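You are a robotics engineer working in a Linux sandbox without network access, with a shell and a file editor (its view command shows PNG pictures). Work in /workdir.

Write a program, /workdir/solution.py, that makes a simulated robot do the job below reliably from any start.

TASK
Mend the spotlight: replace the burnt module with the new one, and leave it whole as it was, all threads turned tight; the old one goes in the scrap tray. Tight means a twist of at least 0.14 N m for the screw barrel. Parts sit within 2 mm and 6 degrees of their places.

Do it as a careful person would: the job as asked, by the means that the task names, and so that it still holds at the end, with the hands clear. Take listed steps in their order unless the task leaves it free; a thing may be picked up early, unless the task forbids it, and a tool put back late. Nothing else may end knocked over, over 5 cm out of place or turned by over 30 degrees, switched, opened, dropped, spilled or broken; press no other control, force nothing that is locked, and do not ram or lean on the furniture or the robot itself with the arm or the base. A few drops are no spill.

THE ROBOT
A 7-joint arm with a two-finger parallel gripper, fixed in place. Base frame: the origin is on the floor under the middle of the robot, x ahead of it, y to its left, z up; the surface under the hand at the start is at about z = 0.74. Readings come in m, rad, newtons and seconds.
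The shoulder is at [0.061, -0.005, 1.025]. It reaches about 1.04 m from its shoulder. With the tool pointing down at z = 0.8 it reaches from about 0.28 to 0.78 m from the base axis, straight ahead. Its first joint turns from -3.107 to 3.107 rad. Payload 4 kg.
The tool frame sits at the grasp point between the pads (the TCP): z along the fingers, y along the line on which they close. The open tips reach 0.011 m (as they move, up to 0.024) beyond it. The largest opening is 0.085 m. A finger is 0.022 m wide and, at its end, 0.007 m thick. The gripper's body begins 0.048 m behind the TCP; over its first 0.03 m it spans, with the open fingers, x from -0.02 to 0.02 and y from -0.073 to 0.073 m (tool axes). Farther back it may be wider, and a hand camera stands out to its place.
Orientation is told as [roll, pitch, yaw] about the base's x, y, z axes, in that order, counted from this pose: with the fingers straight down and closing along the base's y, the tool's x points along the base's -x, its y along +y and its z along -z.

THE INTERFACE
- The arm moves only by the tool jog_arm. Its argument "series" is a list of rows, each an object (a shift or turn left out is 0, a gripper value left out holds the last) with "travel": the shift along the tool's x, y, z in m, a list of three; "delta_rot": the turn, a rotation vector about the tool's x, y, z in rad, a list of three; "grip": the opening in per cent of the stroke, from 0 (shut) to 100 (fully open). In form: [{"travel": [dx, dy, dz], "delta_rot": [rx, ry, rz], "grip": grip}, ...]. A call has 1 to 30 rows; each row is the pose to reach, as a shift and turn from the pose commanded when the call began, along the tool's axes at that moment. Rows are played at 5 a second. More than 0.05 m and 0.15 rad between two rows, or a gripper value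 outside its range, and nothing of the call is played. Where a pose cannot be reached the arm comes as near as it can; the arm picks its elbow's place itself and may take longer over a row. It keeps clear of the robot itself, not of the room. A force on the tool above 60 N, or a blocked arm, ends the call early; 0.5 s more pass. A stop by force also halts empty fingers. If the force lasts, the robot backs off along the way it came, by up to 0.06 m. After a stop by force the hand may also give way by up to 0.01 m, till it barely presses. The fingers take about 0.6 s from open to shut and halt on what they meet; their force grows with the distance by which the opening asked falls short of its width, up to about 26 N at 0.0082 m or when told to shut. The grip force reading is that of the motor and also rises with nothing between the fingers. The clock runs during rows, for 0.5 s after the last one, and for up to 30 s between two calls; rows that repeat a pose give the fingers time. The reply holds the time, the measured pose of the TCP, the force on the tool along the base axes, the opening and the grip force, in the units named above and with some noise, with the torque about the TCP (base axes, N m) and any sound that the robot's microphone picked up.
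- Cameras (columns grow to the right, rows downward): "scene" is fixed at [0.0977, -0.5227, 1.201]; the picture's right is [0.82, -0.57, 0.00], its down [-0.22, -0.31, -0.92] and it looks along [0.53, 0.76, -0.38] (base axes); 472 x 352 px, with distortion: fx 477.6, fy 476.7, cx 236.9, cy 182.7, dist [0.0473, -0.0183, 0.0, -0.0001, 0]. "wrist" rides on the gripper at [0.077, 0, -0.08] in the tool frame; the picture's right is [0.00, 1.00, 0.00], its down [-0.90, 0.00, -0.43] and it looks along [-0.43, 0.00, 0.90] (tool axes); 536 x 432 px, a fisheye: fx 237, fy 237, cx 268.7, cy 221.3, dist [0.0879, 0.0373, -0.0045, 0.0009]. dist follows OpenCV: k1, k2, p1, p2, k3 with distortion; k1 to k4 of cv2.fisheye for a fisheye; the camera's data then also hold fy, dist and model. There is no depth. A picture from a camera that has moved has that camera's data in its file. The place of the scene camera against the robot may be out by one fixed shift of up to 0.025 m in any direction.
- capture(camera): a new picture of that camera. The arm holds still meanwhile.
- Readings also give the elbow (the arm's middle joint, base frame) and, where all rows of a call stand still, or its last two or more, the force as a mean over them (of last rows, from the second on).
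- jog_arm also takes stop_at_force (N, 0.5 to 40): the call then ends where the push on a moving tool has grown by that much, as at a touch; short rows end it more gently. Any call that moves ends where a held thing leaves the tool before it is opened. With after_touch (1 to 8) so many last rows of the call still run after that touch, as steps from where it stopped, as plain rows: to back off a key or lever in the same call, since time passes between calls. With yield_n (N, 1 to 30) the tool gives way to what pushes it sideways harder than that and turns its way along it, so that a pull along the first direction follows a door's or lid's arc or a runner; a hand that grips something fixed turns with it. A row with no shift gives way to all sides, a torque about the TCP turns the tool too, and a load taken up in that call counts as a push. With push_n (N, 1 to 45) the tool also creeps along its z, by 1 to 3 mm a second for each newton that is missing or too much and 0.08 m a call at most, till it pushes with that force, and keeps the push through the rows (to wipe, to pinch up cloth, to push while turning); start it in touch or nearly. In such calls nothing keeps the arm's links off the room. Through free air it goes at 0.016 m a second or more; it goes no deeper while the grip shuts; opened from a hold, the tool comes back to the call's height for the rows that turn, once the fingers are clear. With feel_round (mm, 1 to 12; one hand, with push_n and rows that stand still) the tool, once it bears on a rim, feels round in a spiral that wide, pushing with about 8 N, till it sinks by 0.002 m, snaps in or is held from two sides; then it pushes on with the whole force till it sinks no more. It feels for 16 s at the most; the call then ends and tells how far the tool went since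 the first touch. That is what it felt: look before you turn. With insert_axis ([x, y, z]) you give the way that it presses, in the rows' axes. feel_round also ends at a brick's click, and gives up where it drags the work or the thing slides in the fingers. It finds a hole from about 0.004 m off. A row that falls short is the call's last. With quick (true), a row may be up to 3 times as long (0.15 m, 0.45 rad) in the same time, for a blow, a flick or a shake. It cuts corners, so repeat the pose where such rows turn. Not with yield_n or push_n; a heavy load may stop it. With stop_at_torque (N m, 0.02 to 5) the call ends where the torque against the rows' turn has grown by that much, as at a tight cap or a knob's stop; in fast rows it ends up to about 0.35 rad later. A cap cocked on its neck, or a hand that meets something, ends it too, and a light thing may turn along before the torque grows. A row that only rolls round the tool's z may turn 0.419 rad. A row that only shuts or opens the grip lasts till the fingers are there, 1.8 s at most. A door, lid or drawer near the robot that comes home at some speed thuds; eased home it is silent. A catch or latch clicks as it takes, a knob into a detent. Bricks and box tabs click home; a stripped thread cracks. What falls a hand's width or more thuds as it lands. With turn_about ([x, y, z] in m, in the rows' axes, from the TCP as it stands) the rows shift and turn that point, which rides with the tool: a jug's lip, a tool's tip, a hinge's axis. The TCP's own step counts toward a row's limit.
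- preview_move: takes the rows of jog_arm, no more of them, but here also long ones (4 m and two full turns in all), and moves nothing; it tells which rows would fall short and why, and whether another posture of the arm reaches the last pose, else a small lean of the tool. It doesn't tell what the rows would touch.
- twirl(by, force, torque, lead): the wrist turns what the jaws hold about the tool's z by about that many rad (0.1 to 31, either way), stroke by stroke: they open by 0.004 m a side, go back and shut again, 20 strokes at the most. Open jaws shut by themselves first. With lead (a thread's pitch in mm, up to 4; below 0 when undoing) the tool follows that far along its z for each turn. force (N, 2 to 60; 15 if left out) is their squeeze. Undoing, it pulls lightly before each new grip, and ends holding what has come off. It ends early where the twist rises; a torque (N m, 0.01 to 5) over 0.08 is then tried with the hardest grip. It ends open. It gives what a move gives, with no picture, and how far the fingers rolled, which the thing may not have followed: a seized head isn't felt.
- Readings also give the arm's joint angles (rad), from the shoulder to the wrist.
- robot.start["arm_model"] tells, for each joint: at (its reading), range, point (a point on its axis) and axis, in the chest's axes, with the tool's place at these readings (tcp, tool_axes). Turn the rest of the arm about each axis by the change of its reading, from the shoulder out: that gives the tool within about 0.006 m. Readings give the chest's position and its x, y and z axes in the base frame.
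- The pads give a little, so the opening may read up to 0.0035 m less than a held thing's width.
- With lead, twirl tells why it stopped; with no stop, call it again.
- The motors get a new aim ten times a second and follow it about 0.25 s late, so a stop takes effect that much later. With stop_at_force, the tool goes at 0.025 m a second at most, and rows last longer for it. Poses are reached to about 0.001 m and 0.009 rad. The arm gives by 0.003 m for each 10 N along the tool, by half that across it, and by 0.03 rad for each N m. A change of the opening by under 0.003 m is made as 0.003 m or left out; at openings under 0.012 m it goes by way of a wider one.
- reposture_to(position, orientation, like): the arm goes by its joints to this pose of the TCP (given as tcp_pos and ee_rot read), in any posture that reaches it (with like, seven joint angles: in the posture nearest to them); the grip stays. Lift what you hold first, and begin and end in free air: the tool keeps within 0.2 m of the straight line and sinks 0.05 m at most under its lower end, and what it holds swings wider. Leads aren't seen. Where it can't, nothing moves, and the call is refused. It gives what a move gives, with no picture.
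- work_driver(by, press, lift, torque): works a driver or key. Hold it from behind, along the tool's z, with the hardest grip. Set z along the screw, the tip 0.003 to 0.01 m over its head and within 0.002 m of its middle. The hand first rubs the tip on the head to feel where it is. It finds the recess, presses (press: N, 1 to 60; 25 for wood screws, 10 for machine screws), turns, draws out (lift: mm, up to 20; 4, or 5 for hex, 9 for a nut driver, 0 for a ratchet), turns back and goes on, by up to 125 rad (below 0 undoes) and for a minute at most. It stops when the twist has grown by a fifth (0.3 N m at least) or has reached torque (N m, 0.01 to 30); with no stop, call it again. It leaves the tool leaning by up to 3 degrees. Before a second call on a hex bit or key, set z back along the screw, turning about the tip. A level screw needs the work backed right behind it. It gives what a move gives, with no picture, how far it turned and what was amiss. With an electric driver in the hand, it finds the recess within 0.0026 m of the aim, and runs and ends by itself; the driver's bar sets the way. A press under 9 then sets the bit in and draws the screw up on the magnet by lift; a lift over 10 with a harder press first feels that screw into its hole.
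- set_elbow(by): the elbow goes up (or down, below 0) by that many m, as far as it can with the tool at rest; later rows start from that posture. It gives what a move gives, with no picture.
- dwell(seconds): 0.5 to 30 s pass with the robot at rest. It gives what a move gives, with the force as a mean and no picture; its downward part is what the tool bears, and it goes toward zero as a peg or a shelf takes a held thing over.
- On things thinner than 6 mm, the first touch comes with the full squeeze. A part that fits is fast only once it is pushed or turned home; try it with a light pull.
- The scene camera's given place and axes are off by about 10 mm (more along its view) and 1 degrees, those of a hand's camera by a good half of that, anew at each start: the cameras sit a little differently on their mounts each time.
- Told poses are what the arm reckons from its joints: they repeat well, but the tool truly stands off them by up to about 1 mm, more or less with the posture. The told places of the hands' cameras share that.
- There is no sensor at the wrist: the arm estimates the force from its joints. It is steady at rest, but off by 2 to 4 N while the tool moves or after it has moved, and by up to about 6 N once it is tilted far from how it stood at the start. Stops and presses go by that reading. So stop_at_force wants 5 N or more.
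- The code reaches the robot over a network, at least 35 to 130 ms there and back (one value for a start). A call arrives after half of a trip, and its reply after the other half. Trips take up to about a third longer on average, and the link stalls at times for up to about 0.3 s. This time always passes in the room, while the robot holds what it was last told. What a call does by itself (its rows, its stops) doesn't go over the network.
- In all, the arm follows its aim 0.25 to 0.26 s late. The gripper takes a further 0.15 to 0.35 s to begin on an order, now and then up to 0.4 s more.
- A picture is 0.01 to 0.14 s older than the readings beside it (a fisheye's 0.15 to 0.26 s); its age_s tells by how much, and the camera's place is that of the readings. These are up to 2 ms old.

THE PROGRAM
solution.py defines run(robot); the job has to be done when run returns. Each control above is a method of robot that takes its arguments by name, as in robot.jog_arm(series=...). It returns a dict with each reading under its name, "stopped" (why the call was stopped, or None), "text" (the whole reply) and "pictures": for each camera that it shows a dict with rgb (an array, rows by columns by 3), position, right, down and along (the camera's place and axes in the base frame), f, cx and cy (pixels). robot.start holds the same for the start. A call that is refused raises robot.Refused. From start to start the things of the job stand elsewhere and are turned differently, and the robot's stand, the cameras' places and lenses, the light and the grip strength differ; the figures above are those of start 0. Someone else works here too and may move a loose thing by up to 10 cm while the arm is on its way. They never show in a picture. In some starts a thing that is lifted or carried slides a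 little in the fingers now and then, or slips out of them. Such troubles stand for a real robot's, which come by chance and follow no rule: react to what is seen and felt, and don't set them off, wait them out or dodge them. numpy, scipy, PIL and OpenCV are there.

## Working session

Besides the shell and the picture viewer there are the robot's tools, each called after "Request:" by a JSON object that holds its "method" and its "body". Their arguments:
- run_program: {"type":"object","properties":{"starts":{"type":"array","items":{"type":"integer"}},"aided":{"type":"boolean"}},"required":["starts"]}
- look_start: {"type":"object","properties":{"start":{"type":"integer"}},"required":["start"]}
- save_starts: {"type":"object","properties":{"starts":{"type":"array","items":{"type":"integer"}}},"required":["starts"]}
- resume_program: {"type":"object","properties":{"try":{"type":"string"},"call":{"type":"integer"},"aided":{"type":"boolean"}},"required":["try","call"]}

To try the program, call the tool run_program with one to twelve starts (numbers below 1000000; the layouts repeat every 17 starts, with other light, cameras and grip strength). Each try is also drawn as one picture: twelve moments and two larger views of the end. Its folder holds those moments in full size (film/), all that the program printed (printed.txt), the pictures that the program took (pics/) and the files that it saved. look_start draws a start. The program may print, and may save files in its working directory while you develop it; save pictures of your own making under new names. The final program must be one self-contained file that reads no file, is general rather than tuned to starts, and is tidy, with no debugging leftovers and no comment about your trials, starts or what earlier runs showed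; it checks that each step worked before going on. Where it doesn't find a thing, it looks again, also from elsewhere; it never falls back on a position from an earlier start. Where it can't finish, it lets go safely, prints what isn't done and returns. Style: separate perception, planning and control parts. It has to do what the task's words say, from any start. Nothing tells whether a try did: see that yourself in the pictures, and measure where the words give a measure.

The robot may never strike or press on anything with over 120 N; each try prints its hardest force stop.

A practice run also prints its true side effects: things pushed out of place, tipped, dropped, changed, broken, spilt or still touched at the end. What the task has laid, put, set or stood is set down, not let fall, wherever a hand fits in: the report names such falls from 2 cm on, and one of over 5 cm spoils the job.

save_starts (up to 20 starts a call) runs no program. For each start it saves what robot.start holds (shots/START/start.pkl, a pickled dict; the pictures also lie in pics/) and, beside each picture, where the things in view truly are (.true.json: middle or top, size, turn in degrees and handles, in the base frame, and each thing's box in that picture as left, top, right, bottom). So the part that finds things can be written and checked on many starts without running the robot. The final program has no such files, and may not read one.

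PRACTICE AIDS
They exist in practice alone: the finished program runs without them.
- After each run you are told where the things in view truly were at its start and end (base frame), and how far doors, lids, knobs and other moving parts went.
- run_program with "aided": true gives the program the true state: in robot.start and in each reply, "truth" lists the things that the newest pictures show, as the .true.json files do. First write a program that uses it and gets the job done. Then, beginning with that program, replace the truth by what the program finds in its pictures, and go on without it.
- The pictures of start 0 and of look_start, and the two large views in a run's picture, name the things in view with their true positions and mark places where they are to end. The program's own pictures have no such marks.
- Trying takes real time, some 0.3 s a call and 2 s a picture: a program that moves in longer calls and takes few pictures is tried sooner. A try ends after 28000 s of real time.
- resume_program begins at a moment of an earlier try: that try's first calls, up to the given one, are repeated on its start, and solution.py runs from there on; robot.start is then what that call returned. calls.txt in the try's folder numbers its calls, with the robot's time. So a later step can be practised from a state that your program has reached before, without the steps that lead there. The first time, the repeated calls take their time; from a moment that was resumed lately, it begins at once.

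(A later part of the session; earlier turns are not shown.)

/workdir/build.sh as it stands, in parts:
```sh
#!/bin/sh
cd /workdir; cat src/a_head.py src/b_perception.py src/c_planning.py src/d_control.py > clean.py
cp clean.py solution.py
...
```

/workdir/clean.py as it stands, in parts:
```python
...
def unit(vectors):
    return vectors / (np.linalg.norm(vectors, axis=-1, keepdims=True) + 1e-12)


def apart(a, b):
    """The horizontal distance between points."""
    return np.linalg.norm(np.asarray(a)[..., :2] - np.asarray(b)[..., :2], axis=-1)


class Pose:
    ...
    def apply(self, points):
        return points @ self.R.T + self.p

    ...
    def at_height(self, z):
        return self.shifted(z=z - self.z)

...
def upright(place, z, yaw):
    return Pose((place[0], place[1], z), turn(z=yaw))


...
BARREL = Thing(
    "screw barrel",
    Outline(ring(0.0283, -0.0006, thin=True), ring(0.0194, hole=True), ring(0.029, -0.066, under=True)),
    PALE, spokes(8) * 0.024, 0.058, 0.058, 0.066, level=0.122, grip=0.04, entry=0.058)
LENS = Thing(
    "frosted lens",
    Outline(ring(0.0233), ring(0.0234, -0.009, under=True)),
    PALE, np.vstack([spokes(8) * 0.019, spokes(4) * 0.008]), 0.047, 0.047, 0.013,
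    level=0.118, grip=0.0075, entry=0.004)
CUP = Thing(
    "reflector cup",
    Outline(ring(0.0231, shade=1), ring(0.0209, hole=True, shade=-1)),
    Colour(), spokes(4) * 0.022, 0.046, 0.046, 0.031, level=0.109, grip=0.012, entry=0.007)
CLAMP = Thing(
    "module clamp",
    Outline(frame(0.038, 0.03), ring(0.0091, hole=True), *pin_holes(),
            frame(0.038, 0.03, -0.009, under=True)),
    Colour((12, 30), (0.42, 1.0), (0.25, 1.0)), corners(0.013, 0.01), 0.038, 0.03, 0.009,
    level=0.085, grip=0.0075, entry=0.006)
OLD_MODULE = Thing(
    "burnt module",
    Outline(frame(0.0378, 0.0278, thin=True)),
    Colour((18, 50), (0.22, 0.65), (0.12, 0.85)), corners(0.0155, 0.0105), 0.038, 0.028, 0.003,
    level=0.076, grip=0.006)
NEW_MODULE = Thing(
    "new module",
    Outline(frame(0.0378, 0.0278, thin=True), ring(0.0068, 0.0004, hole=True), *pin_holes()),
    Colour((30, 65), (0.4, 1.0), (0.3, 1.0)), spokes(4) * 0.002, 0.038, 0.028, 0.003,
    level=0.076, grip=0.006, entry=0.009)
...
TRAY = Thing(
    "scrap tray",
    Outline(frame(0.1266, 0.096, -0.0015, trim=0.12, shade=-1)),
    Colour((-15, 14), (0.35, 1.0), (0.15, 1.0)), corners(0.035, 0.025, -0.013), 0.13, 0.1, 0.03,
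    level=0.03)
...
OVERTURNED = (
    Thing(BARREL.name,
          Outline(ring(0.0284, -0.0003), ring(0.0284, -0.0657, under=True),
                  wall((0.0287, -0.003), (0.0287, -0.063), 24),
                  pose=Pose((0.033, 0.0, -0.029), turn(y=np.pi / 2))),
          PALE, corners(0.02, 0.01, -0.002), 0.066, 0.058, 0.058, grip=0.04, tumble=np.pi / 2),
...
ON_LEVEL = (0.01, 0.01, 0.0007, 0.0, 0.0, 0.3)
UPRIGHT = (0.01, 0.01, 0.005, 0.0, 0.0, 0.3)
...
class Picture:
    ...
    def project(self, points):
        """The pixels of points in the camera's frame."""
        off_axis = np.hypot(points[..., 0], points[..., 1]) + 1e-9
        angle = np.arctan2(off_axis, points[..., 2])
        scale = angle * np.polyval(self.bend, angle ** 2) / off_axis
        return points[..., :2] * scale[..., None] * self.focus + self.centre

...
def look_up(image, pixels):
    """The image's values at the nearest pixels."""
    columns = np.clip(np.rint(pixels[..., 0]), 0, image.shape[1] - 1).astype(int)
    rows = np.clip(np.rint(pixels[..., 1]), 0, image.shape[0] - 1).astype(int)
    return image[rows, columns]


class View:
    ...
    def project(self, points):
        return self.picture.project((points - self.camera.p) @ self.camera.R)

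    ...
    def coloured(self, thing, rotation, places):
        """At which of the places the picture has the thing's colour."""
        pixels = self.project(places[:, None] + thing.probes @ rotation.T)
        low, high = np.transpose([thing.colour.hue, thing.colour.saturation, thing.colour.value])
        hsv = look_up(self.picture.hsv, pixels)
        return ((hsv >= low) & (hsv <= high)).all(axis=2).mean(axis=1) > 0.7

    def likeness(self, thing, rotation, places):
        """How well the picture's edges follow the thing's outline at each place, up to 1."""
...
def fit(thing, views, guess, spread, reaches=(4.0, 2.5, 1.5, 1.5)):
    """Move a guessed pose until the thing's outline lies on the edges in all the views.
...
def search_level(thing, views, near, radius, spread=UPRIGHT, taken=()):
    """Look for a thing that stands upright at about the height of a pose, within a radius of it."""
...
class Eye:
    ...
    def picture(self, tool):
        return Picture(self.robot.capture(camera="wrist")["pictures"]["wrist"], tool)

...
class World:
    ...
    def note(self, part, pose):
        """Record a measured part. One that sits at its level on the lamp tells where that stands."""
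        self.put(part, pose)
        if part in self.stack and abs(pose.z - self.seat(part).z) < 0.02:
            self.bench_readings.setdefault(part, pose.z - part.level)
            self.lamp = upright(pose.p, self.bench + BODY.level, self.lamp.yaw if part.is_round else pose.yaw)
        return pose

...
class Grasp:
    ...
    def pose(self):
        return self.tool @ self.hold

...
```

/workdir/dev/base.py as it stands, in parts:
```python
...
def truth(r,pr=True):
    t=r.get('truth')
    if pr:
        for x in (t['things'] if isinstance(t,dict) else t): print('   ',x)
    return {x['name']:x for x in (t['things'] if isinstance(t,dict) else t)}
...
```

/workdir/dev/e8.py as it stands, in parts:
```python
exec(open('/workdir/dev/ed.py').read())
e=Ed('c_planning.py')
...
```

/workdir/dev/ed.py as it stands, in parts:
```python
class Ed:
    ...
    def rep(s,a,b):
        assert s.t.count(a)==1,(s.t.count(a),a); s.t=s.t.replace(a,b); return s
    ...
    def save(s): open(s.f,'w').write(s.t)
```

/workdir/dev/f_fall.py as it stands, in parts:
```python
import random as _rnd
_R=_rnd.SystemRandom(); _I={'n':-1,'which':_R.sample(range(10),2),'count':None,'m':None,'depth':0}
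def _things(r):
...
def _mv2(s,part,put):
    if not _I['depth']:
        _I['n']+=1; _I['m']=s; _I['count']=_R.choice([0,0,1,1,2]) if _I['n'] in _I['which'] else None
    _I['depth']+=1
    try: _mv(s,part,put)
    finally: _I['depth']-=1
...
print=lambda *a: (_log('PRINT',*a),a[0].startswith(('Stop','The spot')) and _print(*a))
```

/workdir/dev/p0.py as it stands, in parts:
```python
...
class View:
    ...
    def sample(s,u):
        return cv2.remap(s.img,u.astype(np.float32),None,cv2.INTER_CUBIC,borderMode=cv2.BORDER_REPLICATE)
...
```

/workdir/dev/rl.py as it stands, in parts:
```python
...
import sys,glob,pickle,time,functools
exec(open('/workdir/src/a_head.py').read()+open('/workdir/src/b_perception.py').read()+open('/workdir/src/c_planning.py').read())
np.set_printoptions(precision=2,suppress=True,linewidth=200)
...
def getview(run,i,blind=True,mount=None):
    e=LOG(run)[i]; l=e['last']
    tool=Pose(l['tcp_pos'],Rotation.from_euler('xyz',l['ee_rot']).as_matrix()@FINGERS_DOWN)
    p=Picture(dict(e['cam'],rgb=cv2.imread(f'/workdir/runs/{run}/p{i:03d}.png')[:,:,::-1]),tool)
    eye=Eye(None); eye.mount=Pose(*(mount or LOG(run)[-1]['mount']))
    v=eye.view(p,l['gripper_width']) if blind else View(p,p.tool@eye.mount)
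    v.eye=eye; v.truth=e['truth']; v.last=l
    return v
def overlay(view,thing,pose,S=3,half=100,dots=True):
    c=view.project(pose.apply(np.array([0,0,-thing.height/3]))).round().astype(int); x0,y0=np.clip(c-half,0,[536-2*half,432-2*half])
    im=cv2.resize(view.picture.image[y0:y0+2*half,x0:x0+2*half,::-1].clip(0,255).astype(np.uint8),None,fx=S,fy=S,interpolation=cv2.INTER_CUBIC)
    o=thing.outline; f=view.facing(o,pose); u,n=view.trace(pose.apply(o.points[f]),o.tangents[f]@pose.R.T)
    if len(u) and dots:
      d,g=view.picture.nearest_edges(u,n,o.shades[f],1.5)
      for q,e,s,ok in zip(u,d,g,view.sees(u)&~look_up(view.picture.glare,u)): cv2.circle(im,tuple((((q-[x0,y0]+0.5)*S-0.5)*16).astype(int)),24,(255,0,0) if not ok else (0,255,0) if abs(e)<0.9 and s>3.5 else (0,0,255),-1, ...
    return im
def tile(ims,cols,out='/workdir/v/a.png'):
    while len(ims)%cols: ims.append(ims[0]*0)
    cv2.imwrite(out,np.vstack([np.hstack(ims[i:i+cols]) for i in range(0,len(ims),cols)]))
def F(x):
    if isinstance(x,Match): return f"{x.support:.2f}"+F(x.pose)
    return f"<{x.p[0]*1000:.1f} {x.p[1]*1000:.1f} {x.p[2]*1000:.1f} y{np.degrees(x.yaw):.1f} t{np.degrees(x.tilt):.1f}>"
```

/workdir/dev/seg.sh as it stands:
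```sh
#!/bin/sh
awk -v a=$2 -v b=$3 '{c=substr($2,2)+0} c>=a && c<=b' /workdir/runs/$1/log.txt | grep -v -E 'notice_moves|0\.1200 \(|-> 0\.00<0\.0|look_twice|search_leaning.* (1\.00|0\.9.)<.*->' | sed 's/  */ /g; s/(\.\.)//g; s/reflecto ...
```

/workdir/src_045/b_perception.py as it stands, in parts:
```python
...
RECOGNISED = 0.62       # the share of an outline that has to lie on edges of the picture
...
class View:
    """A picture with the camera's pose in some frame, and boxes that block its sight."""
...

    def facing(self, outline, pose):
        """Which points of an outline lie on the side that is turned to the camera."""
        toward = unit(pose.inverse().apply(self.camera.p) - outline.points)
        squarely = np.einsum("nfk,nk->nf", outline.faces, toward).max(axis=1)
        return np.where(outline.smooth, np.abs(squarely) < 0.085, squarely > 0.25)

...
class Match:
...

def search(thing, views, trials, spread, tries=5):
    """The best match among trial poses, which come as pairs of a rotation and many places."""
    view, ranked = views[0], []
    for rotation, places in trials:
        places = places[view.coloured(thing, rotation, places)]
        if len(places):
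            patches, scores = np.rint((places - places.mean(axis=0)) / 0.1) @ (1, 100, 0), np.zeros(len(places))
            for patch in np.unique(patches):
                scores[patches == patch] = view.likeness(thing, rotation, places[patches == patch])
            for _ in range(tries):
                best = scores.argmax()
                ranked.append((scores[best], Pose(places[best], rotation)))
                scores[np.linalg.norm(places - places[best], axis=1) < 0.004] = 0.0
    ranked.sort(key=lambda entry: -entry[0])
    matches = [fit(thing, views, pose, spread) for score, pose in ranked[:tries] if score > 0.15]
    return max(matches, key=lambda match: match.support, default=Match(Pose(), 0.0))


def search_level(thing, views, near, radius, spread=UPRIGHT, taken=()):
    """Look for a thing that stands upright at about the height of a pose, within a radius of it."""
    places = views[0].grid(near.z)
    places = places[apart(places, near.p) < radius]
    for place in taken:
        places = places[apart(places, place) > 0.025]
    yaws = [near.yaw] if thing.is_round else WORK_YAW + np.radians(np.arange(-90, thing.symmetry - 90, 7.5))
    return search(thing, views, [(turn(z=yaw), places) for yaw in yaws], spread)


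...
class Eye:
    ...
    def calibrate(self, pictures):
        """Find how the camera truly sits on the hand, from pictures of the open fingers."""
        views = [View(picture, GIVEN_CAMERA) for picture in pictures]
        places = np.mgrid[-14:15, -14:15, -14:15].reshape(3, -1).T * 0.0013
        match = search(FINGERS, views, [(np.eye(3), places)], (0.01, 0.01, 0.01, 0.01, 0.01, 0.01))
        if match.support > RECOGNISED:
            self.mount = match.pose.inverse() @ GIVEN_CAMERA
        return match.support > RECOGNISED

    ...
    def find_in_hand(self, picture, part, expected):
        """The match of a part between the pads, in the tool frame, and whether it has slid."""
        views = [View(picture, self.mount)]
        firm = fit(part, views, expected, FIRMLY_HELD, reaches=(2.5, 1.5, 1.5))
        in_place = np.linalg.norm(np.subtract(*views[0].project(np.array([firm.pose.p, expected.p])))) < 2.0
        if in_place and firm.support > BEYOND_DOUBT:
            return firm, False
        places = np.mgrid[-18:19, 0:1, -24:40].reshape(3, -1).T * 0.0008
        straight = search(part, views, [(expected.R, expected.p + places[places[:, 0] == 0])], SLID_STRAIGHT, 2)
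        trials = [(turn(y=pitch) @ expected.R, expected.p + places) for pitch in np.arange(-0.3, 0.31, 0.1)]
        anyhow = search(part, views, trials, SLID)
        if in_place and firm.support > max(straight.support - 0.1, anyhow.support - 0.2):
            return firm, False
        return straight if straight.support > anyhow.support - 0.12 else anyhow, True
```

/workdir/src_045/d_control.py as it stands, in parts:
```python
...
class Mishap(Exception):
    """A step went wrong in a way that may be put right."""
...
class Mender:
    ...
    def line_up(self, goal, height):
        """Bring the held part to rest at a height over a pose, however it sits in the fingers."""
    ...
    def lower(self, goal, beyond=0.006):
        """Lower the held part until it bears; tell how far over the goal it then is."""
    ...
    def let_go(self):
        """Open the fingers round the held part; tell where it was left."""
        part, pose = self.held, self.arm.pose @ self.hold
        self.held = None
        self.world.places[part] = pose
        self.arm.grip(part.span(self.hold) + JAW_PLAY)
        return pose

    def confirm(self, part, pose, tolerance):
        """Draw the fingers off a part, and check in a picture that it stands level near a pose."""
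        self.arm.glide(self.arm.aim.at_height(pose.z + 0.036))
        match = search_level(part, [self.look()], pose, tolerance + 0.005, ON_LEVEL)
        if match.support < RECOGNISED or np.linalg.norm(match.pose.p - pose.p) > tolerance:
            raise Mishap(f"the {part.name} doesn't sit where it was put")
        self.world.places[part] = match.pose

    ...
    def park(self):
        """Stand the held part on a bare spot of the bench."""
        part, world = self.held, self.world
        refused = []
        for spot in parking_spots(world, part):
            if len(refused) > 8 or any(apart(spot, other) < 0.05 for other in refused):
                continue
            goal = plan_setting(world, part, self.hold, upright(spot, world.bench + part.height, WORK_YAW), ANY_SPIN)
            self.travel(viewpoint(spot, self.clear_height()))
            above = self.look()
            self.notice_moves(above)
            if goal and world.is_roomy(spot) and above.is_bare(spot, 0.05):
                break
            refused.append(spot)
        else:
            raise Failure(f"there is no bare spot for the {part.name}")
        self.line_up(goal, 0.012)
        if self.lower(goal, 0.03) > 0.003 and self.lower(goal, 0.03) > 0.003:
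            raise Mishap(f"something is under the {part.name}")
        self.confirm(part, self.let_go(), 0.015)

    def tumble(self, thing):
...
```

View /workdir/v/a.png

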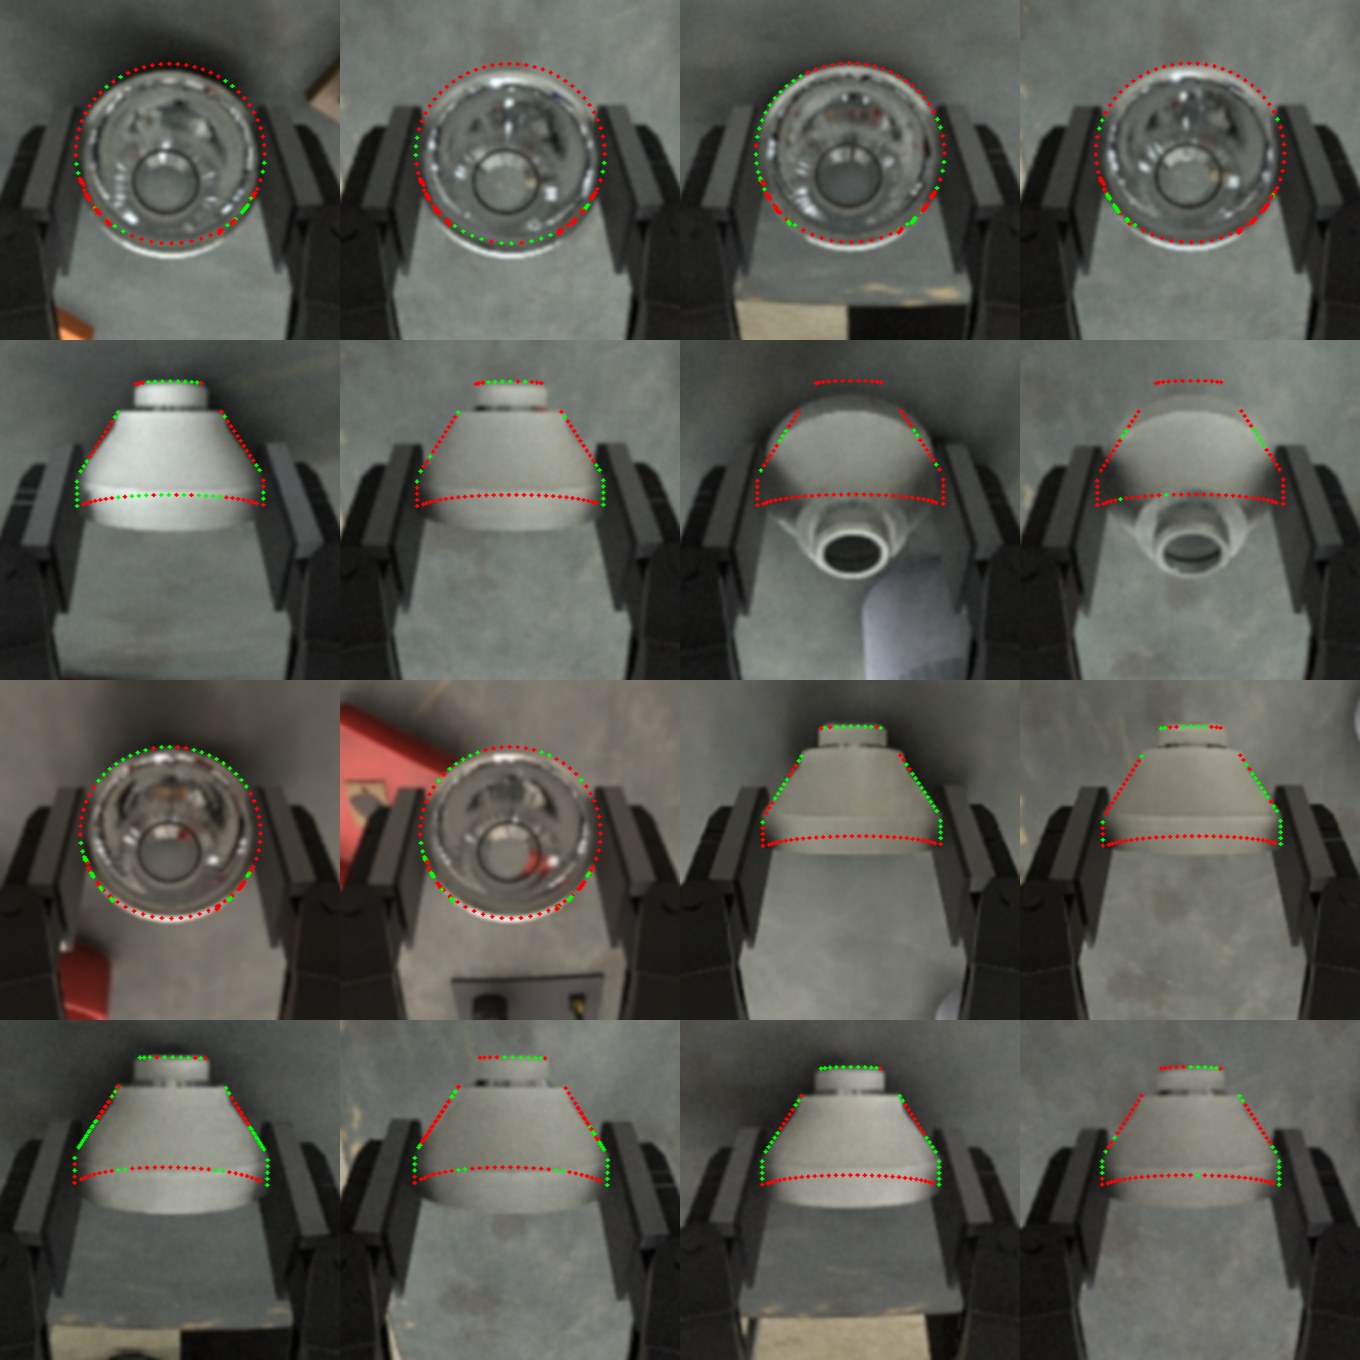

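```bash
cd /workdir && dev/seg.sh 045_start101 336 399 | grep -v -E 'search_leaning|-> 0\.[0-4]'; echo; dev/seg.sh 045_start108 198 208;
```

```text
 548.0 c336 = find_in_hand p106 cup <-0.1 -0.0 -7.0 y180.0 t179.8> -> (0.64<-0.3 -0.1 -6.3 y-180.0 t179.8> False)
 551.6 c339 = find_in_hand p107 cup <-0.3 -0.1 -6.3 y-180.0 t179.8> -> (0.87<-14.8 0.3 23.9 y-179.7 t165.9> True)
 553.3 c341 = find_in_hand p108 cup <-14.8 0.3 23.9 y-179.7 t165.9> -> (0.89<-14.8 0.4 24.0 y-179.4 t166.0> False)
 553.3 c341 PRINT The cup is overturned and has to be righted.
 553.3 c341 > park 
 553.3 c341 = plan_setting cup <-14.8 0.3 23.9 y-179.7 t165.9> <427.1 186.4 783.6 y-90.0 t0.0> [..] -> <427.1 186.4 783.6 y-20.0 t0.0>
 556.5 c343 = find_in_hand p109 cup <-14.8 0.3 23.9 y-179.7 t165.9> -> (0.86<-14.8 0.5 23.9 y-179.3 t165.9> False)
 556.5 c343 > line_up <427.1 186.4 783.6 y-20.0 t0.0> 0.0120
 566.3 c345 . {'stop_at_force': 10.0} [435.6 183.7 830.8] [0.0, 0.243, 2.801] F [1.6, 1.4, 2.2] w 0.046 28.9 
 566.3 c346 = find_in_hand p110 cup <-14.8 0.3 23.9 y-179.7 t165.9> -> (0.82<-13.5 0.5 23.8 y-179.8 t166.1> True)
 567.8 c348 = find_in_hand p111 cup <-13.5 0.5 23.8 y-179.8 t166.1> -> (0.82<-13.1 0.5 23.5 y-179.9 t166.2> False)
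 567.8 c348 = line_up -> v111
 567.8 c348 > lower <427.1 186.4 783.6 y-20.0 t0.0> 0.0300
 569.1 c349 . {'stop_at_force': 8.0} [434.1 184.6 817.7] [0.0, 0.243, 2.792] F [0.6, 0.2, 1.5] w 0.046 28.6 
 574.9 c350 . {'stop_at_force': 6.0} [433.9 184.5 780.5] [0.0, 0.243, 2.792] F [1.8, 0.3, 1.8] w 0.046 28.8 
 574.9 c351 = find_in_hand p112 cup <-13.5 0.5 23.8 y-179.8 t166.1> -> (0.86<-14.1 0.6 21.3 y-179.7 t165.9> True)
 574.9 c351 = lower -> -0.0272
 574.9 c351 > let_go 
 576.1 c352 . {} [433.9 184.5 780.5] [0.0, 0.243, 2.792] F [1.8, 0.2, 1.3] w 0.0601 0.0 
 576.1 c352 = let_go -> <425.7 186.9 756.4 y-20.4 t0.2>
 576.1 c352 > confirm cup <425.7 186.9 756.4 y-20.4 t0.2> 0.0150
 577.3 c354 = search_level cup (v113) <425.7 186.9 756.4 y-20.4 t0.2> 0.0200  -> 0.74<441.5 191.4 756.9 y-1.1 t0.0>
 577.3 c354 !! RAISE confirm the cup doesn't sit where it was put
 577.3 c354 PRINT Trying again: the cup doesn't sit where it was put.
 577.3 c354 > recover 
 579.3 c355 . dwell [434. 185. 792.6] [0.0, 0.243, 2.792] F [1.3, 1.0, 0.6] w 0.0601 0.0 
 580.3 c356 . {} [434. 185. 792.7] [0.0, 0.243, 2.792] F [1.3, 1.0, 0.5] w 0.0671 0.1 
 587.6 c359 > fetch cup
 587.6 c359 > pick cup
 587.6 c359 > locate cup
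 587.6 c359 > sight cup <425.7 186.9 756.4 y-20.4 t0.2>
 589.5 c361 = sight -> (None v115)
 595.0 c366 = search_level cup (v116 v117) <425.7 186.9 783.6 y-20.4 t0.2> 0.3500 -> 0.60<561.6 133.4 784.4 y102.4 t0.0>
 629.5 c371 = search_level cup (v118 v119) <425.7 186.9 783.6 y-20.4 t0.2> 0.3500 -> 0.65<683.1 159.2 772.1 y163.2 t0.0>
 629.5 c371 = search_level cup (v118 v119) <425.7 186.9 801.0 y-20.4 t0.2> 0.3500 -> 0.88<449.3 193.6 792.4 y-5.1 t0.0>
 629.5 c371 > sight cup <449.3 193.6 801.0 y-5.1 t0.0>
 649.8 c373 = search_level cup (v120) <449.3 193.6 801.0 y-5.1 t0.0> 0.0200  -> 0.59<449.4 190.3 800.9 y-6.2 t0.0>
 649.8 c373 = sight -> (None v120)
 649.8 c373 = search_level cup (v118 v119) <425.7 186.9 771.6 y-20.4 t0.2> 0.3500 -> 0.52<441.1 185.8 773.2 y-20.4 t0.0>
 649.8 c373 > sight cup <683.1 159.2 783.6 y163.2 t0.0>
 653.5 c375 = search_level cup (v121) <683.1 159.2 783.6 y163.2 t0.0> 0.0200  -> 0.53<678.5 166.3 783.6 y45.9 t0.0>
 653.5 c375 = sight -> (None v121)
 681.2 c384 = search_level cup (v124 v125) <425.7 186.9 771.6 y-20.4 t0.2> 0.3500 -> 0.52<553.6 153.7 797.2 y-20.4 t0.0>
 681.2 c384 = search_level cup (v124 v125) <425.7 186.9 789.0 y-20.4 t0.2> 0.3500 -> 0.68<572.2 291.0 777.4 y-20.4 t0.0>
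 681.2 c384 = search_level cup (v124 v125) <425.7 186.9 783.6 y-20.4 t0.2> 0.3500 -> 0.63<546.9 126.0 788.6 y109.6 t0.0>
 681.2 c384 = search_level cup (v124 v125) <425.7 186.9 801.0 y-20.4 t0.2> 0.3500 -> 0.54<551.4 127.2 800.8 y79.8 t0.0>
 681.2 c384 > sight cup <572.2 291.0 789.0 y-20.4 t0.0>
 698.3 c386 = sight -> (None v126)
 698.3 c386 > sight cup <546.9 126.0 783.6 y109.6 t0.0>
 700.6 c388 = sight -> (None v127)
 719.3 c397 = search_level cup (v130 v131) <425.7 186.9 801.0 y-20.4 t0.2> 0.3500 -> 0.95<445.7 190.7 790.6 y-6.5 t0.0>
 719.3 c397 > sight cup <445.7 190.7 801.0 y-6.5 t0.0>
 740.5 c399 = search_level cup (v132) <445.7 190.7 801.0 y-6.5 t0.0> 0.0200  -> 0.52<449.3 190.0 800.8 y-6.1 t0.0>
 740.5 c399 = sight -> (None v132)
 740.5 c399 !! RAISE locate the cup is nowhere in sight and in reach
 740.5 c399 PRINT Stopping: the cup is nowhere in sight and in reach.
 740.5 c399 > give_up 
 740.5 c399 > recover 

 358.2 c198 = find_in_hand p55 cup <-6.4 -0.9 11.2 y0.3 t171.6> -> (0.59<-6.5 -1.1 11.3 y0.5 t171.6> False)
 358.2 c198 = line_up -> v55
 358.2 c198 > lower <466.1 35.8 783.5 y-90.0 t0.0> 0.0300
 359.8 c199 . {'stop_at_force': 8.0} [466.7 40.9 803.6] [0.0, 0.148, -1.565] F [-1.3, -0.1, -0.3] w 0.0465 36.6 
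 364.7 c200 . {'stop_at_force': 6.0} [467.2 41. 776.4] [0.0, 0.148, -1.565] F [-1.0, 0.1, 1.1] w 0.0465 37.3 stopped in row 21: the force on the tool changed by as much a
 364.7 c201 = find_in_hand p56 cup <-6.4 -0.9 11.2 y0.3 t171.6> -> (0.62<-6.5 -1.1 11.3 y0.5 t171.6> False)
 364.7 c201 = lower -> -0.0192
 364.7 c201 > let_go 
 366.2 c202 . {} [467.4 41. 776.4] [0.0, 0.148, -1.565] F [-0.6, -0.1, 0.3] w 0.0596 0.0 
 366.2 c202 = let_go -> <466.3 36.3 764.3 y-89.9 t0.1>
 366.2 c202 > confirm cup <466.3 36.3 764.3 y-89.9 t0.1> 0.0150
 367.4 c204 = search_level cup (v57) <466.3 36.3 764.3 y-89.9 t0.1> 0.0200  -> 0.58<467.8 39.9 764.6 y-90.9 t0.0>
 367.4 c204 !! RAISE confirm the cup doesn't sit where it was put
 367.4 c204 PRINT Trying again: the cup doesn't sit where it was put.
 367.4 c204 > recover 
 369.6 c205 . dwell [466.6 40.7 800.5] [0.0, 0.148, -1.565] F [0.5, -0.6, -1.1] w 0.0596 0.0 
 370.6 c206 . {} [466.6 40.7 800.5] [0.0, 0.148, -1.565] F [0.7, -0.6, -1.2] w 0.0667 0.1 
```

```bash
cd /workdir && cat > dev/p8.py <<'EOF'
exec(open('/workdir/dev/rl.py').read())
LC=OVERTURNED[2]; ims=[]
for a in (116,118,130):
    vs=[getview('045_start101',a),getview('045_start101',a+1)]
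    print(vs[0].truth.get('reflector cup'))
    g=upright((0.4455,0.188),0.7835,np.radians(-6))
    m=fit(LC,vs,g,UPRIGHT); print(F(m), vs[0].coloured(LC,m.pose.R,m.pose.p[None]), look_up(vs[0].picture.hsv,vs[0].project(m.pose.apply(LC.probes))), vs[0].likeness(LC,m.pose.R,m.pose.p[None]))
    print(F(search_level(LC,vs,g,0.35)),F(search_level(LC,vs,g,0.03)))
    ims+=[overlay(v,LC,m.pose,S=4,half=40) for v in vs]
for a in (115,120):
    v=getview('045_start101',a); m=search_level(LC,[v],g,0.02,ON_LEVEL); print(F(m)); ims.append(overlay(v,LC,m.pose,S=4,half=40))
tile(ims,4)
EOF
python3 dev/p8.py
```

```text
{'name': 'reflector cup', 'centre': [0.437, 0.189, 0.755], 'size': [0.046, 0.046, 0.031], 'yaw': -58.0, 'tilt': 58, 'foot_top_z': [0.72, 0.791]}
0.85<446.4 189.8 783.3 y-6.1 t0.0> [ True] [[33.4   0.13  0.86]
 [32.51  0.13  0.76]
 [32.18  0.12  0.87]
 [31.77  0.11  0.93]] [0.62]
0.50<578.4 276.4 771.3 y148.4 t0.0> 0.86<446.4 189.8 783.3 y-6.1 t0.0>
{'name': 'reflector cup', 'centre': [0.437, 0.189, 0.755], 'size': [0.046, 0.046, 0.031], 'yaw': -58.0, 'tilt': 58, 'foot_top_z': [0.72, 0.791]}
0.88<448.2 192.0 787.3 y-5.2 t0.0> [ True] [[30.09  0.12  0.76]
 [32.4   0.12  0.74]
 [32.59  0.11  0.78]
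 [31.73  0.11  0.84]] [0.65]
0.67<548.4 139.0 775.6 y73.7 t0.0> 0.88<448.2 192.0 787.3 y-5.2 t0.0>
{'name': 'reflector cup', 'centre': [0.437, 0.189, 0.755], 'size': [0.046, 0.046, 0.031], 'yaw': -58.0, 'tilt': 58, 'foot_top_z': [0.72, 0.791]}
0.94<446.5 190.4 786.1 y-6.6 t0.0> [ True] [[33.56  0.12  0.81]
 [33.87  0.13  0.73]
 [31.93  0.12  0.82]
 [31.65  0.1   0.92]] [0.64]
0.67<576.3 277.6 776.8 y179.5 t0.0> 0.94<446.5 190.5 786.1 y-6.5 t0.0>
0.95<446.4 188.6 783.3 y-6.6 t0.0>
0.95<446.4 188.6 783.3 y-6.7 t0.0>
```

View /workdir/v/a.png

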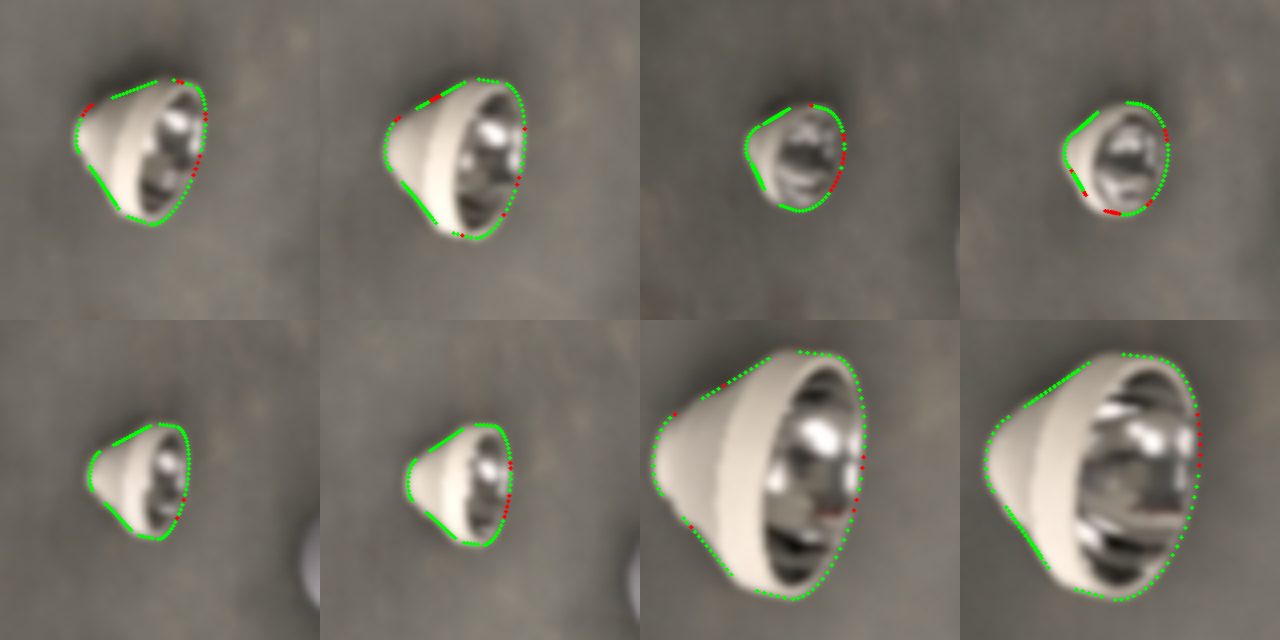

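```bash
cd /workdir && cat > /tmp/e.py <<'EOF'
exec(open('/workdir/dev/ed.py').read())
Ed('b_perception.py').rep('''    ranked.sort(key=lambda entry: -entry[0])
    matches = [fit(thing, views, pose, spread) for score, pose in ranked[:tries] if score > 0.15]
''','''    poses = [pose for score, pose in sorted(ranked, key=lambda entry: -entry[0]) if score > 0.15]
    matches = [fit(thing, views, pose, spread) for pose in shortlist(poses, tries)]
''').rep('''def search(thing, views, trials''','''def shortlist(poses, count):
    """The first few of some ranked poses, and as many more that each lie somewhere else."""
    chosen = poses[:count]
    for pose in poses[count:]:
        if len(chosen) < 2 * count and all(apart(pose.p, other.p) > 0.04 for other in chosen):
            chosen.append(pose)
    return chosen


def search(thing, views, trials''').save()
EOF
python3 /tmp/e.py; python3 dev/p8.py | grep -E '^0'; nproc
cat > dev/p9.py <<'EOF'
exec(open('/workdir/dev/rl.py').read())
import re,multiprocessing as mp
cv2.setNumThreads(1)
TH={t.name:t for t in (BARREL,LENS,CUP,CLAMP,OLD_MODULE,NEW_MODULE,TRAY)}
new=shortlist
def job(f):
    global shortlist
    run=f.split('/')[-2]; out=[]; n=0
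    for l in open(f):
        m=re.search(r'search_level +([a-z ]+) \(([v\d ]+)\) <(\S+) (\S+) (\S+) y(\S+) t\S+> (\S+)(.*)->',l)
        if not m or float(m.group(7))<0.05: continue
        th=TH[m.group(1)]; vs=[getview(run,int(x[1:])) for x in m.group(2).split()]
        p=np.array([float(m.group(k)) for k in (3,4,5)])/1000; r=float(m.group(7))
        taken=[np.array(x.split(),float) for x in re.findall(r'\[([-\d. ]+)\]',m.group(8))]
        res=[]
        for shortlist in ((lambda p,c:p[:c]),new):
            res.append(search_level(th,vs,upright(p,p[2],np.radians(float(m.group(6)))),r,ON_LEVEL if r==0.12 else UPRIGHT,taken))
        n+=1
        if res[1].support>(0.8 if r==0.12 else 0.6) and apart(res[0].pose.p,res[1].pose.p)>0.005: out.append(f"{run} {th.name} {m.group(2)} {r} near {p} {F(res[0])} {F(res[1])}")
    return n,out
with mp.Pool() as P:
    R=P.map(job,sorted(glob.glob('/workdir/runs/03[5-9]*/log.txt')))
print(sum(r[0] for r in R)); print(*[x for r in R for x in r[1]],sep='\n')
EOF
ls runs/03[5-9]*/log.txt | wc -l; OMP_NUM_THREADS=1 timeout 550 python3 dev/p9.py
```

```text
0.85<446.4 189.8 783.3 y-6.1 t0.0> [ True] [[33.4   0.13  0.86]
0.85<446.4 189.8 783.3 y-6.1 t0.0> 0.86<446.4 189.8 783.3 y-6.1 t0.0>
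0.88<448.2 192.0 787.3 y-5.2 t0.0> [ True] [[30.09  0.12  0.76]
0.88<448.2 192.1 787.5 y-5.2 t0.0> 0.88<448.2 192.0 787.3 y-5.2 t0.0>
0.94<446.5 190.4 786.1 y-6.6 t0.0> [ True] [[33.56  0.12  0.81]
0.93<446.5 190.4 786.1 y-6.5 t0.0> 0.94<446.5 190.5 786.1 y-6.5 t0.0>
0.95<446.4 188.6 783.3 y-6.6 t0.0>
0.95<446.4 188.6 783.3 y-6.7 t0.0>
2
7
282
```

```bash
cd /workdir && grep -E 'search_level +frosted lens' runs/045_start107/log.txt | sed 's/  */ /g; s/(\[.*\])//' | cut -c1-150 | sed -n 3,22p
```

```text
 160.7 c99 = search_level frosted lens (v24) <527.2 275.7 753.2 y-89.8 t0.0> 0.1200 (..)  -> 1.00<527.4 275.3 753.4 y-89.9 t0.0>
 174.1 c111 = search_level frosted lens (v28) <527.2 275.7 753.2 y-89.8 t0.0> 0.1200 (..)  -> 0.00<0.0 0.0 0.0 y-0.0 t0.0>
 190.9 c122 = search_level frosted lens (v32) <527.2 275.7 753.2 y-89.8 t0.0> 0.1200 (..)  -> 1.00<527.4 275.2 753.5 y-89.9 t0.0>
 206.1 c138 = search_level frosted lens (v38) <527.2 275.7 753.2 y-89.8 t0.0> 0.1200 (..)  -> 1.00<527.2 275.8 753.6 y-89.9 t0.0>
 222.7 c149 = search_level frosted lens (v42) <527.2 275.7 753.2 y-89.8 t0.0> 0.1200 (..)  -> 1.00<527.4 275.1 753.4 y-90.0 t0.0>
 254.8 c174 = search_level frosted lens (v51) <527.2 275.7 753.2 y-89.8 t0.0> 0.1200 (..) (..) -> 0.93<527.6 276.1 753.3 y-89.8 t0.0>
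 283.2 c197 = search_level frosted lens (v59) <527.2 275.7 753.2 y-89.8 t0.0> 0.1200 (..)  -> 1.00<526.8 275.7 753.6 y-89.9 t0.0>
 315.0 c222 = search_level frosted lens (v68) <527.2 275.7 753.2 y-89.8 t0.0> 0.1200 (..)  -> 0.00<0.0 0.0 0.0 y-0.0 t0.0>
 341.2 c242 = search_level frosted lens (v73) <527.2 275.7 753.2 y-89.8 t0.0> 0.1200 (..)  -> 0.96<469.5 164.2 753.1 y-89.8 t0.0>
 364.0 c249 = search_level frosted lens (v76) <469.5 164.2 753.1 y-89.8 t0.0> 0.1200 (..)  -> 0.55<490.8 115.0 752.5 y-89.8 t0.0>
 382.7 c261 = search_level frosted lens (v80) <469.5 164.2 753.1 y-89.8 t0.0> 0.1200 (..)  -> 0.56<506.9 54.1 752.6 y-89.8 t0.0>
 384.7 c263 = search_level frosted lens (v81) <469.5 164.2 753.1 y-89.8 t0.0> 0.1200 (..)  -> 0.57<532.5 177.0 752.9 y-89.9 t0.0>
 411.2 c275 = search_level frosted lens (v85) <469.5 164.2 753.1 y-89.8 t0.0> 0.1200 (..)  -> 0.58<510.6 50.8 752.7 y-89.8 t0.0>
 431.4 c287 = search_level frosted lens (v89) <469.5 164.2 753.1 y-89.8 t0.0> 0.1200 (..)  -> 0.59<502.4 53.6 753.0 y-89.8 t0.0>
 433.4 c289 = search_level frosted lens (v90) <469.5 164.2 753.1 y-89.8 t0.0> 0.1200 (..)  -> 0.58<509.7 51.2 752.6 y-89.8 t0.0>
 460.8 c301 = search_level frosted lens (v94) <469.5 164.2 753.1 y-89.8 t0.0> 0.1200 (..)  -> 0.51<510.6 51.4 752.6 y-89.8 t0.0>
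 476.9 c313 = search_level frosted lens (v98) <469.5 164.2 753.1 y-89.8 t0.0> 0.1200 (..)  -> 0.59<505.1 55.1 752.6 y-89.8 t0.0>
 478.7 c315 = search_level frosted lens (v99) <469.5 164.2 753.1 y-89.8 t0.0> 0.1200 (..)  -> 0.58<509.9 51.5 752.4 y-89.8 t0.0>
 504.5 c327 = search_level frosted lens (v103) <469.5 164.2 753.1 y-89.8 t0.0> 0.1200 (..)  -> 0.50<510.6 51.2 752.5 y-89.8 t0.0>
 523.1 c339 = search_level frosted lens (v107) <469.5 164.2 753.1 y-89.8 t0.0> 0.1200 (..)  -> 0.59<506.5 54.7 752.7 y-89.8 t0.0>
```

```bash
cd /workdir && grep -n 'shortlist' src/b_perception.py && cat > /tmp/e.py <<'EOF'
exec(open('/workdir/dev/ed.py').read())
Ed('b_perception.py').rep('''    for place in taken:
        places = places[apart(places, place) > 0.025]
''','''    for place in taken:
        hidden = views[0].in_line(places, place) & (place[2] > near.z)
        places = places[(apart(places, place) > 0.025) & ~hidden]
''').rep('''    def facing(self, outline, pose):''','''    def in_line(self, places, point):
        """Which of the places lie on about the same line of sight as a point."""
        return np.linalg.norm(np.cross(unit(places - self.camera.p), point - self.camera.p), axis=1) < 0.02

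    def facing(self, outline, pose):''').rep('''        """The match of a part between the pads, in the tool frame, and whether it has slid."""
        views = [View(picture, self.mount)]
''','''        """The match of a part between the pads, in the tool frame, and whether it has slid.

        An overturned part doesn't show clearly enough from there, and is set down by touch alone.
        """
        if part.tumble:
            return Match(expected, 0.0), False
        views = [View(picture, self.mount)]
''').save()
Ed('d_control.py').rep('''        self.line_up(goal, 0.012)
        if self.lower(goal, 0.03) > 0.003 and self.lower(goal, 0.03) > 0.003:
            raise Mishap(f"something is under the {part.name}")
        self.confirm(part, self.let_go(), 0.015)
''','''        self.line_up(goal, 0.012)
        if all(self.lower(goal, 0.03) > (0.015 if part.tumble else 0.003) for _ in range(2)):
            raise Mishap(f"something is under the {part.name}")
        self.confirm(part, self.let_go().at_height(goal.z), 0.015)
''').rep('''            if match.support > RECOGNISED:
                return thing, world.note(thing, match.pose)
''','''            if match.support > RECOGNISED and thing.tumble and match.pose.z < world.bench + thing.height - 0.006:
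                continue
            if match.support > RECOGNISED:
                return thing, world.note(thing, match.pose)
''').save()
EOF
python3 /tmp/e.py; ./build.sh dev dev/f_fall.py; python3 - <<'EOF'
exec(open('/workdir/dev/rl.py').read())
v=getview('045_start107',73)
for taken in ((),[np.array([0.497,0.155,0.806])]): print(F(search_level(LENS,[v],upright((0.5272,0.2757),0.7532,0),0.12,ON_LEVEL,taken)))
EOF
dev/seg.sh 045_start101 190 222 | grep -v -E 'search_leaning|-> 0\.[0-4]'
```

```text
211:def shortlist(poses, count):
234:    matches = [fit(thing, views, pose, spread) for pose in shortlist(poses, tries)]
1660 solution.py
0.33<474.2 174.8 753.2 y0.0 t0.0>
0.00<0.0 0.0 0.0 y-0.0 t0.0>
 276.9 c190 . dwell [657.4 335.5 860.7] [0.0, 0.0, -1.575] F [0.2, 1.0, -0.9] w 0.0 22.7 
 278.1 c191 . {} [657.4 335.5 860.7] [0.0, 0.0, -1.575] F [0.2, 1.0, -0.9] w 0.04 0.0 
 281.2 c194 > fetch new module
 281.2 c194 > pick new module
 281.2 c194 > locate new module
 286.4 c199 = search_level new module (v57 v58) <657.4 335.5 743.6 y-90.0 t0.0> 0.3500 -> 0.73<682.3 385.3 746.3 y-89.9 t0.0>
 286.4 c199 > sight new module <682.3 385.6 749.7 y-90.2 t17.5>
 288.9 c201 = search_level new module (v59) <682.3 385.6 749.7 y-90.2 t17.5> 0.0200  -> 0.85<683.2 385.1 749.3 y-89.9 t0.0>
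 288.9 c201 = sight -> (<683.2 385.1 749.3 y-89.9 t0.0> v59)
 288.9 c201 = plan_grip new module <683.2 385.1 749.3 y-89.9 t0.0> -> <681.9 385.1 766.1 y-179.9 t176.6> o52
 288.9 c201 = plan_grip new module <683.2 385.1 749.3 y-89.9 t0.0> ([0.5774 0.2769 0.7536]) -> <681.9 385.1 766.1 y-179.9 t176.6> o52
 288.9 c201 = plan_grip new module <683.2 385.1 749.3 y-89.9 t0.0> ([0.4721 0.2464 0.7709]) -> <681.9 385.1 766.1 y-179.9 t176.6> o52
 288.9 c201 = plan_grip new module <683.2 385.1 749.3 y-89.9 t0.0> ([0.547 0.1557 0.8052]) -> <681.9 385.1 766.1 y-179.9 t176.6> o52
 297.7 c203 . {'stop_at_force': 10.0} [681.9 385.1 784.8] [0.002, 0.056, -3.136] F [1.5, -1.9, 0.8] w 0.052 0.1 
 297.7 c204 fit new module (v59 v60) <683.2 385.1 749.3 y-89.9 t0.0> -> 0.73<683.3 384.6 745.3 y-90.1 t0.0>
 297.7 c204 = locate -> (new module <683.7 384.6 746.1 y-90.0 t15.6>)
 297.7 c204 > reach_round new module <683.7 384.6 746.1 y-90.0 t15.6>
 297.7 c204 = plan_grip new module <683.7 384.6 746.1 y-90.0 t15.6> -> <680.7 384.8 763.1 y-179.8 t176.6> o52
 300.2 c206 . {'stop_at_force': 8.0} [681.3 386.3 766.7] [0.007, 0.063, -3.135] F [-0.5, -0.5, 4.7] w 0.0525 1.0 
 300.2 c206 > shut_on new module <683.7 384.6 746.1 y-90.0 t15.6>
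 301.4 c207 . {} [681. 389.4 769.2] [0.0, 0.061, -3.135] F [-1.3, 3.5, 5.9] w 0.038 28.6 
 301.4 c208 = find_in_hand p61 new module <1.2 0.0 23.3 y-90.0 t161.0> -> (0.89<1.9 0.2 25.7 y-89.0 t161.0> True)
 304.7 c211 = find_in_hand p62 new module <1.9 0.2 25.7 y-89.0 t161.0> -> (0.72<2.1 0.2 25.6 y-89.0 t161.0> False)
 304.7 c211 > install 
 304.7 c211 > locate_seat new module
 304.7 c211 > spot spotlight body
 304.7 c211 > sight spotlight body <692.3 180.9 804.1 y-90.3 t0.0>
 309.5 c213 = find_in_hand p63 new module <1.9 0.2 25.7 y-89.0 t161.0> -> (0.82<2.0 0.2 25.5 y-88.7 t161.0> False)
 309.5 c213 = search_level spotlight body (v63) <692.3 180.9 804.1 y-90.3 t0.0> 0.0200  -> 0.93<692.3 180.9 804.1 y-90.2 t0.0>
 309.5 c213 = sight -> (<692.3 180.9 804.1 y-90.2 t0.0> v63)
 309.5 c213 = spot -> <692.3 180.9 804.1 y-90.2 t0.0>
 309.5 c213 = locate_seat -> <692.3 180.9 816.6 y-90.2 t0.0>
 309.5 c213 = plan_setting new module <1.9 0.2 25.7 y-89.0 t161.0> <692.3 180.9 816.6 y-90.2 t0.0> (0.0000 3.1416) -> <692.3 180.9 816.6 y-90.2 t0.0>
 309.5 c213 > line_up <692.3 180.9 816.6 y-90.2 t0.0> 0.0160
 315.4 c215 . {'stop_at_force': 10.0} [682.2 181.1 857. ] [0.001, 0.332, -3.128] F [-0.5, -1.0, 2.1] w 0.038 28.9 
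 315.4 c216 = find_in_hand p64 new module <1.9 0.2 25.7 y-89.0 t161.0> -> (0.79<2.1 0.2 25.5 y-88.8 t160.9> False)
 315.4 c216 = line_up -> v64
 315.4 c216 > lower <692.3 180.9 816.6 y-90.2 t0.0> 0.0040
 318.9 c217 . {'stop_at_force': 6.0} [681.5 181. 836.4] [0.003, 0.332, -3.128] F [0.2, -1.0, 1.3] w 0.038 28.8 
 318.9 c218 = find_in_hand p65 new module <1.9 0.2 25.7 y-89.0 t161.0> -> (0.73<2.0 0.2 25.7 y-88.6 t160.9> False)
 318.9 c218 !! RAISE lower nothing bears the new module
 318.9 c218 PRINT Trying again: nothing bears the new module.
 318.9 c218 > recover 
 320.7 c219 . dwell [681.6 181.1 836.4] [0.001, 0.332, -3.128] F [0.3, -1.0, 1.1] w 0.038 28.7 
 327.0 c222 = find_in_hand p66 new module <1.9 0.2 25.7 y-89.0 t161.0> -> (0.91<2.0 0.2 25.5 y-88.7 t160.9> False)
 327.0 c222 > park 
 327.0 c222 = plan_setting new module <1.9 0.2 25.7 y-89.0 t161.0> <502.3 365.9 743.6 y-90.0 t0.0> [..] -> <502.3 365.9 743.6 y-0.0 t0.0>
```

```bash
cd /workdir && cat > /tmp/e.py <<'EOF'
exec(open('/workdir/dev/ed.py').read())
Ed('d_control.py').rep('''            if match.support > RECOGNISED and thing.tumble and match.pose.z < world.bench + thing.height - 0.006:
                continue
            if match.support > RECOGNISED:
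                return thing, world.note(thing, match.pose)
            if earlier and''','''            if match.support > RECOGNISED:
                if match.pose.z - thing.height > world.bench - 0.006:
                    return thing, world.note(thing, match.pose)
            elif earlier and''').save()
s=open('dev/f_fall.py').read()
s=s.replace("_R=_rnd.SystemRandom(); _I={'n':-1,'which':_R.sample(range(10),2),","_SALT='a'; _R=_rnd.Random(); _I={'n':-1,")
s=s.replace("        _I['n']+=1; _I['m']=s;","        if _I['n']<0: _R.seed(_SALT+str(s.eye.mount.p.tolist())); _I['which']=_R.sample(range(10),3)\n        _I['n']+=1; _I['m']=s;").replace("[0,0,1,1,2]","[0,1,1,1,2]")
open('dev/f_fall.py','w').write(s)
EOF
python3 /tmp/e.py; ./build.sh dev dev/f_fall.py; cp -r src src_046
```

```text
1660 solution.py
```

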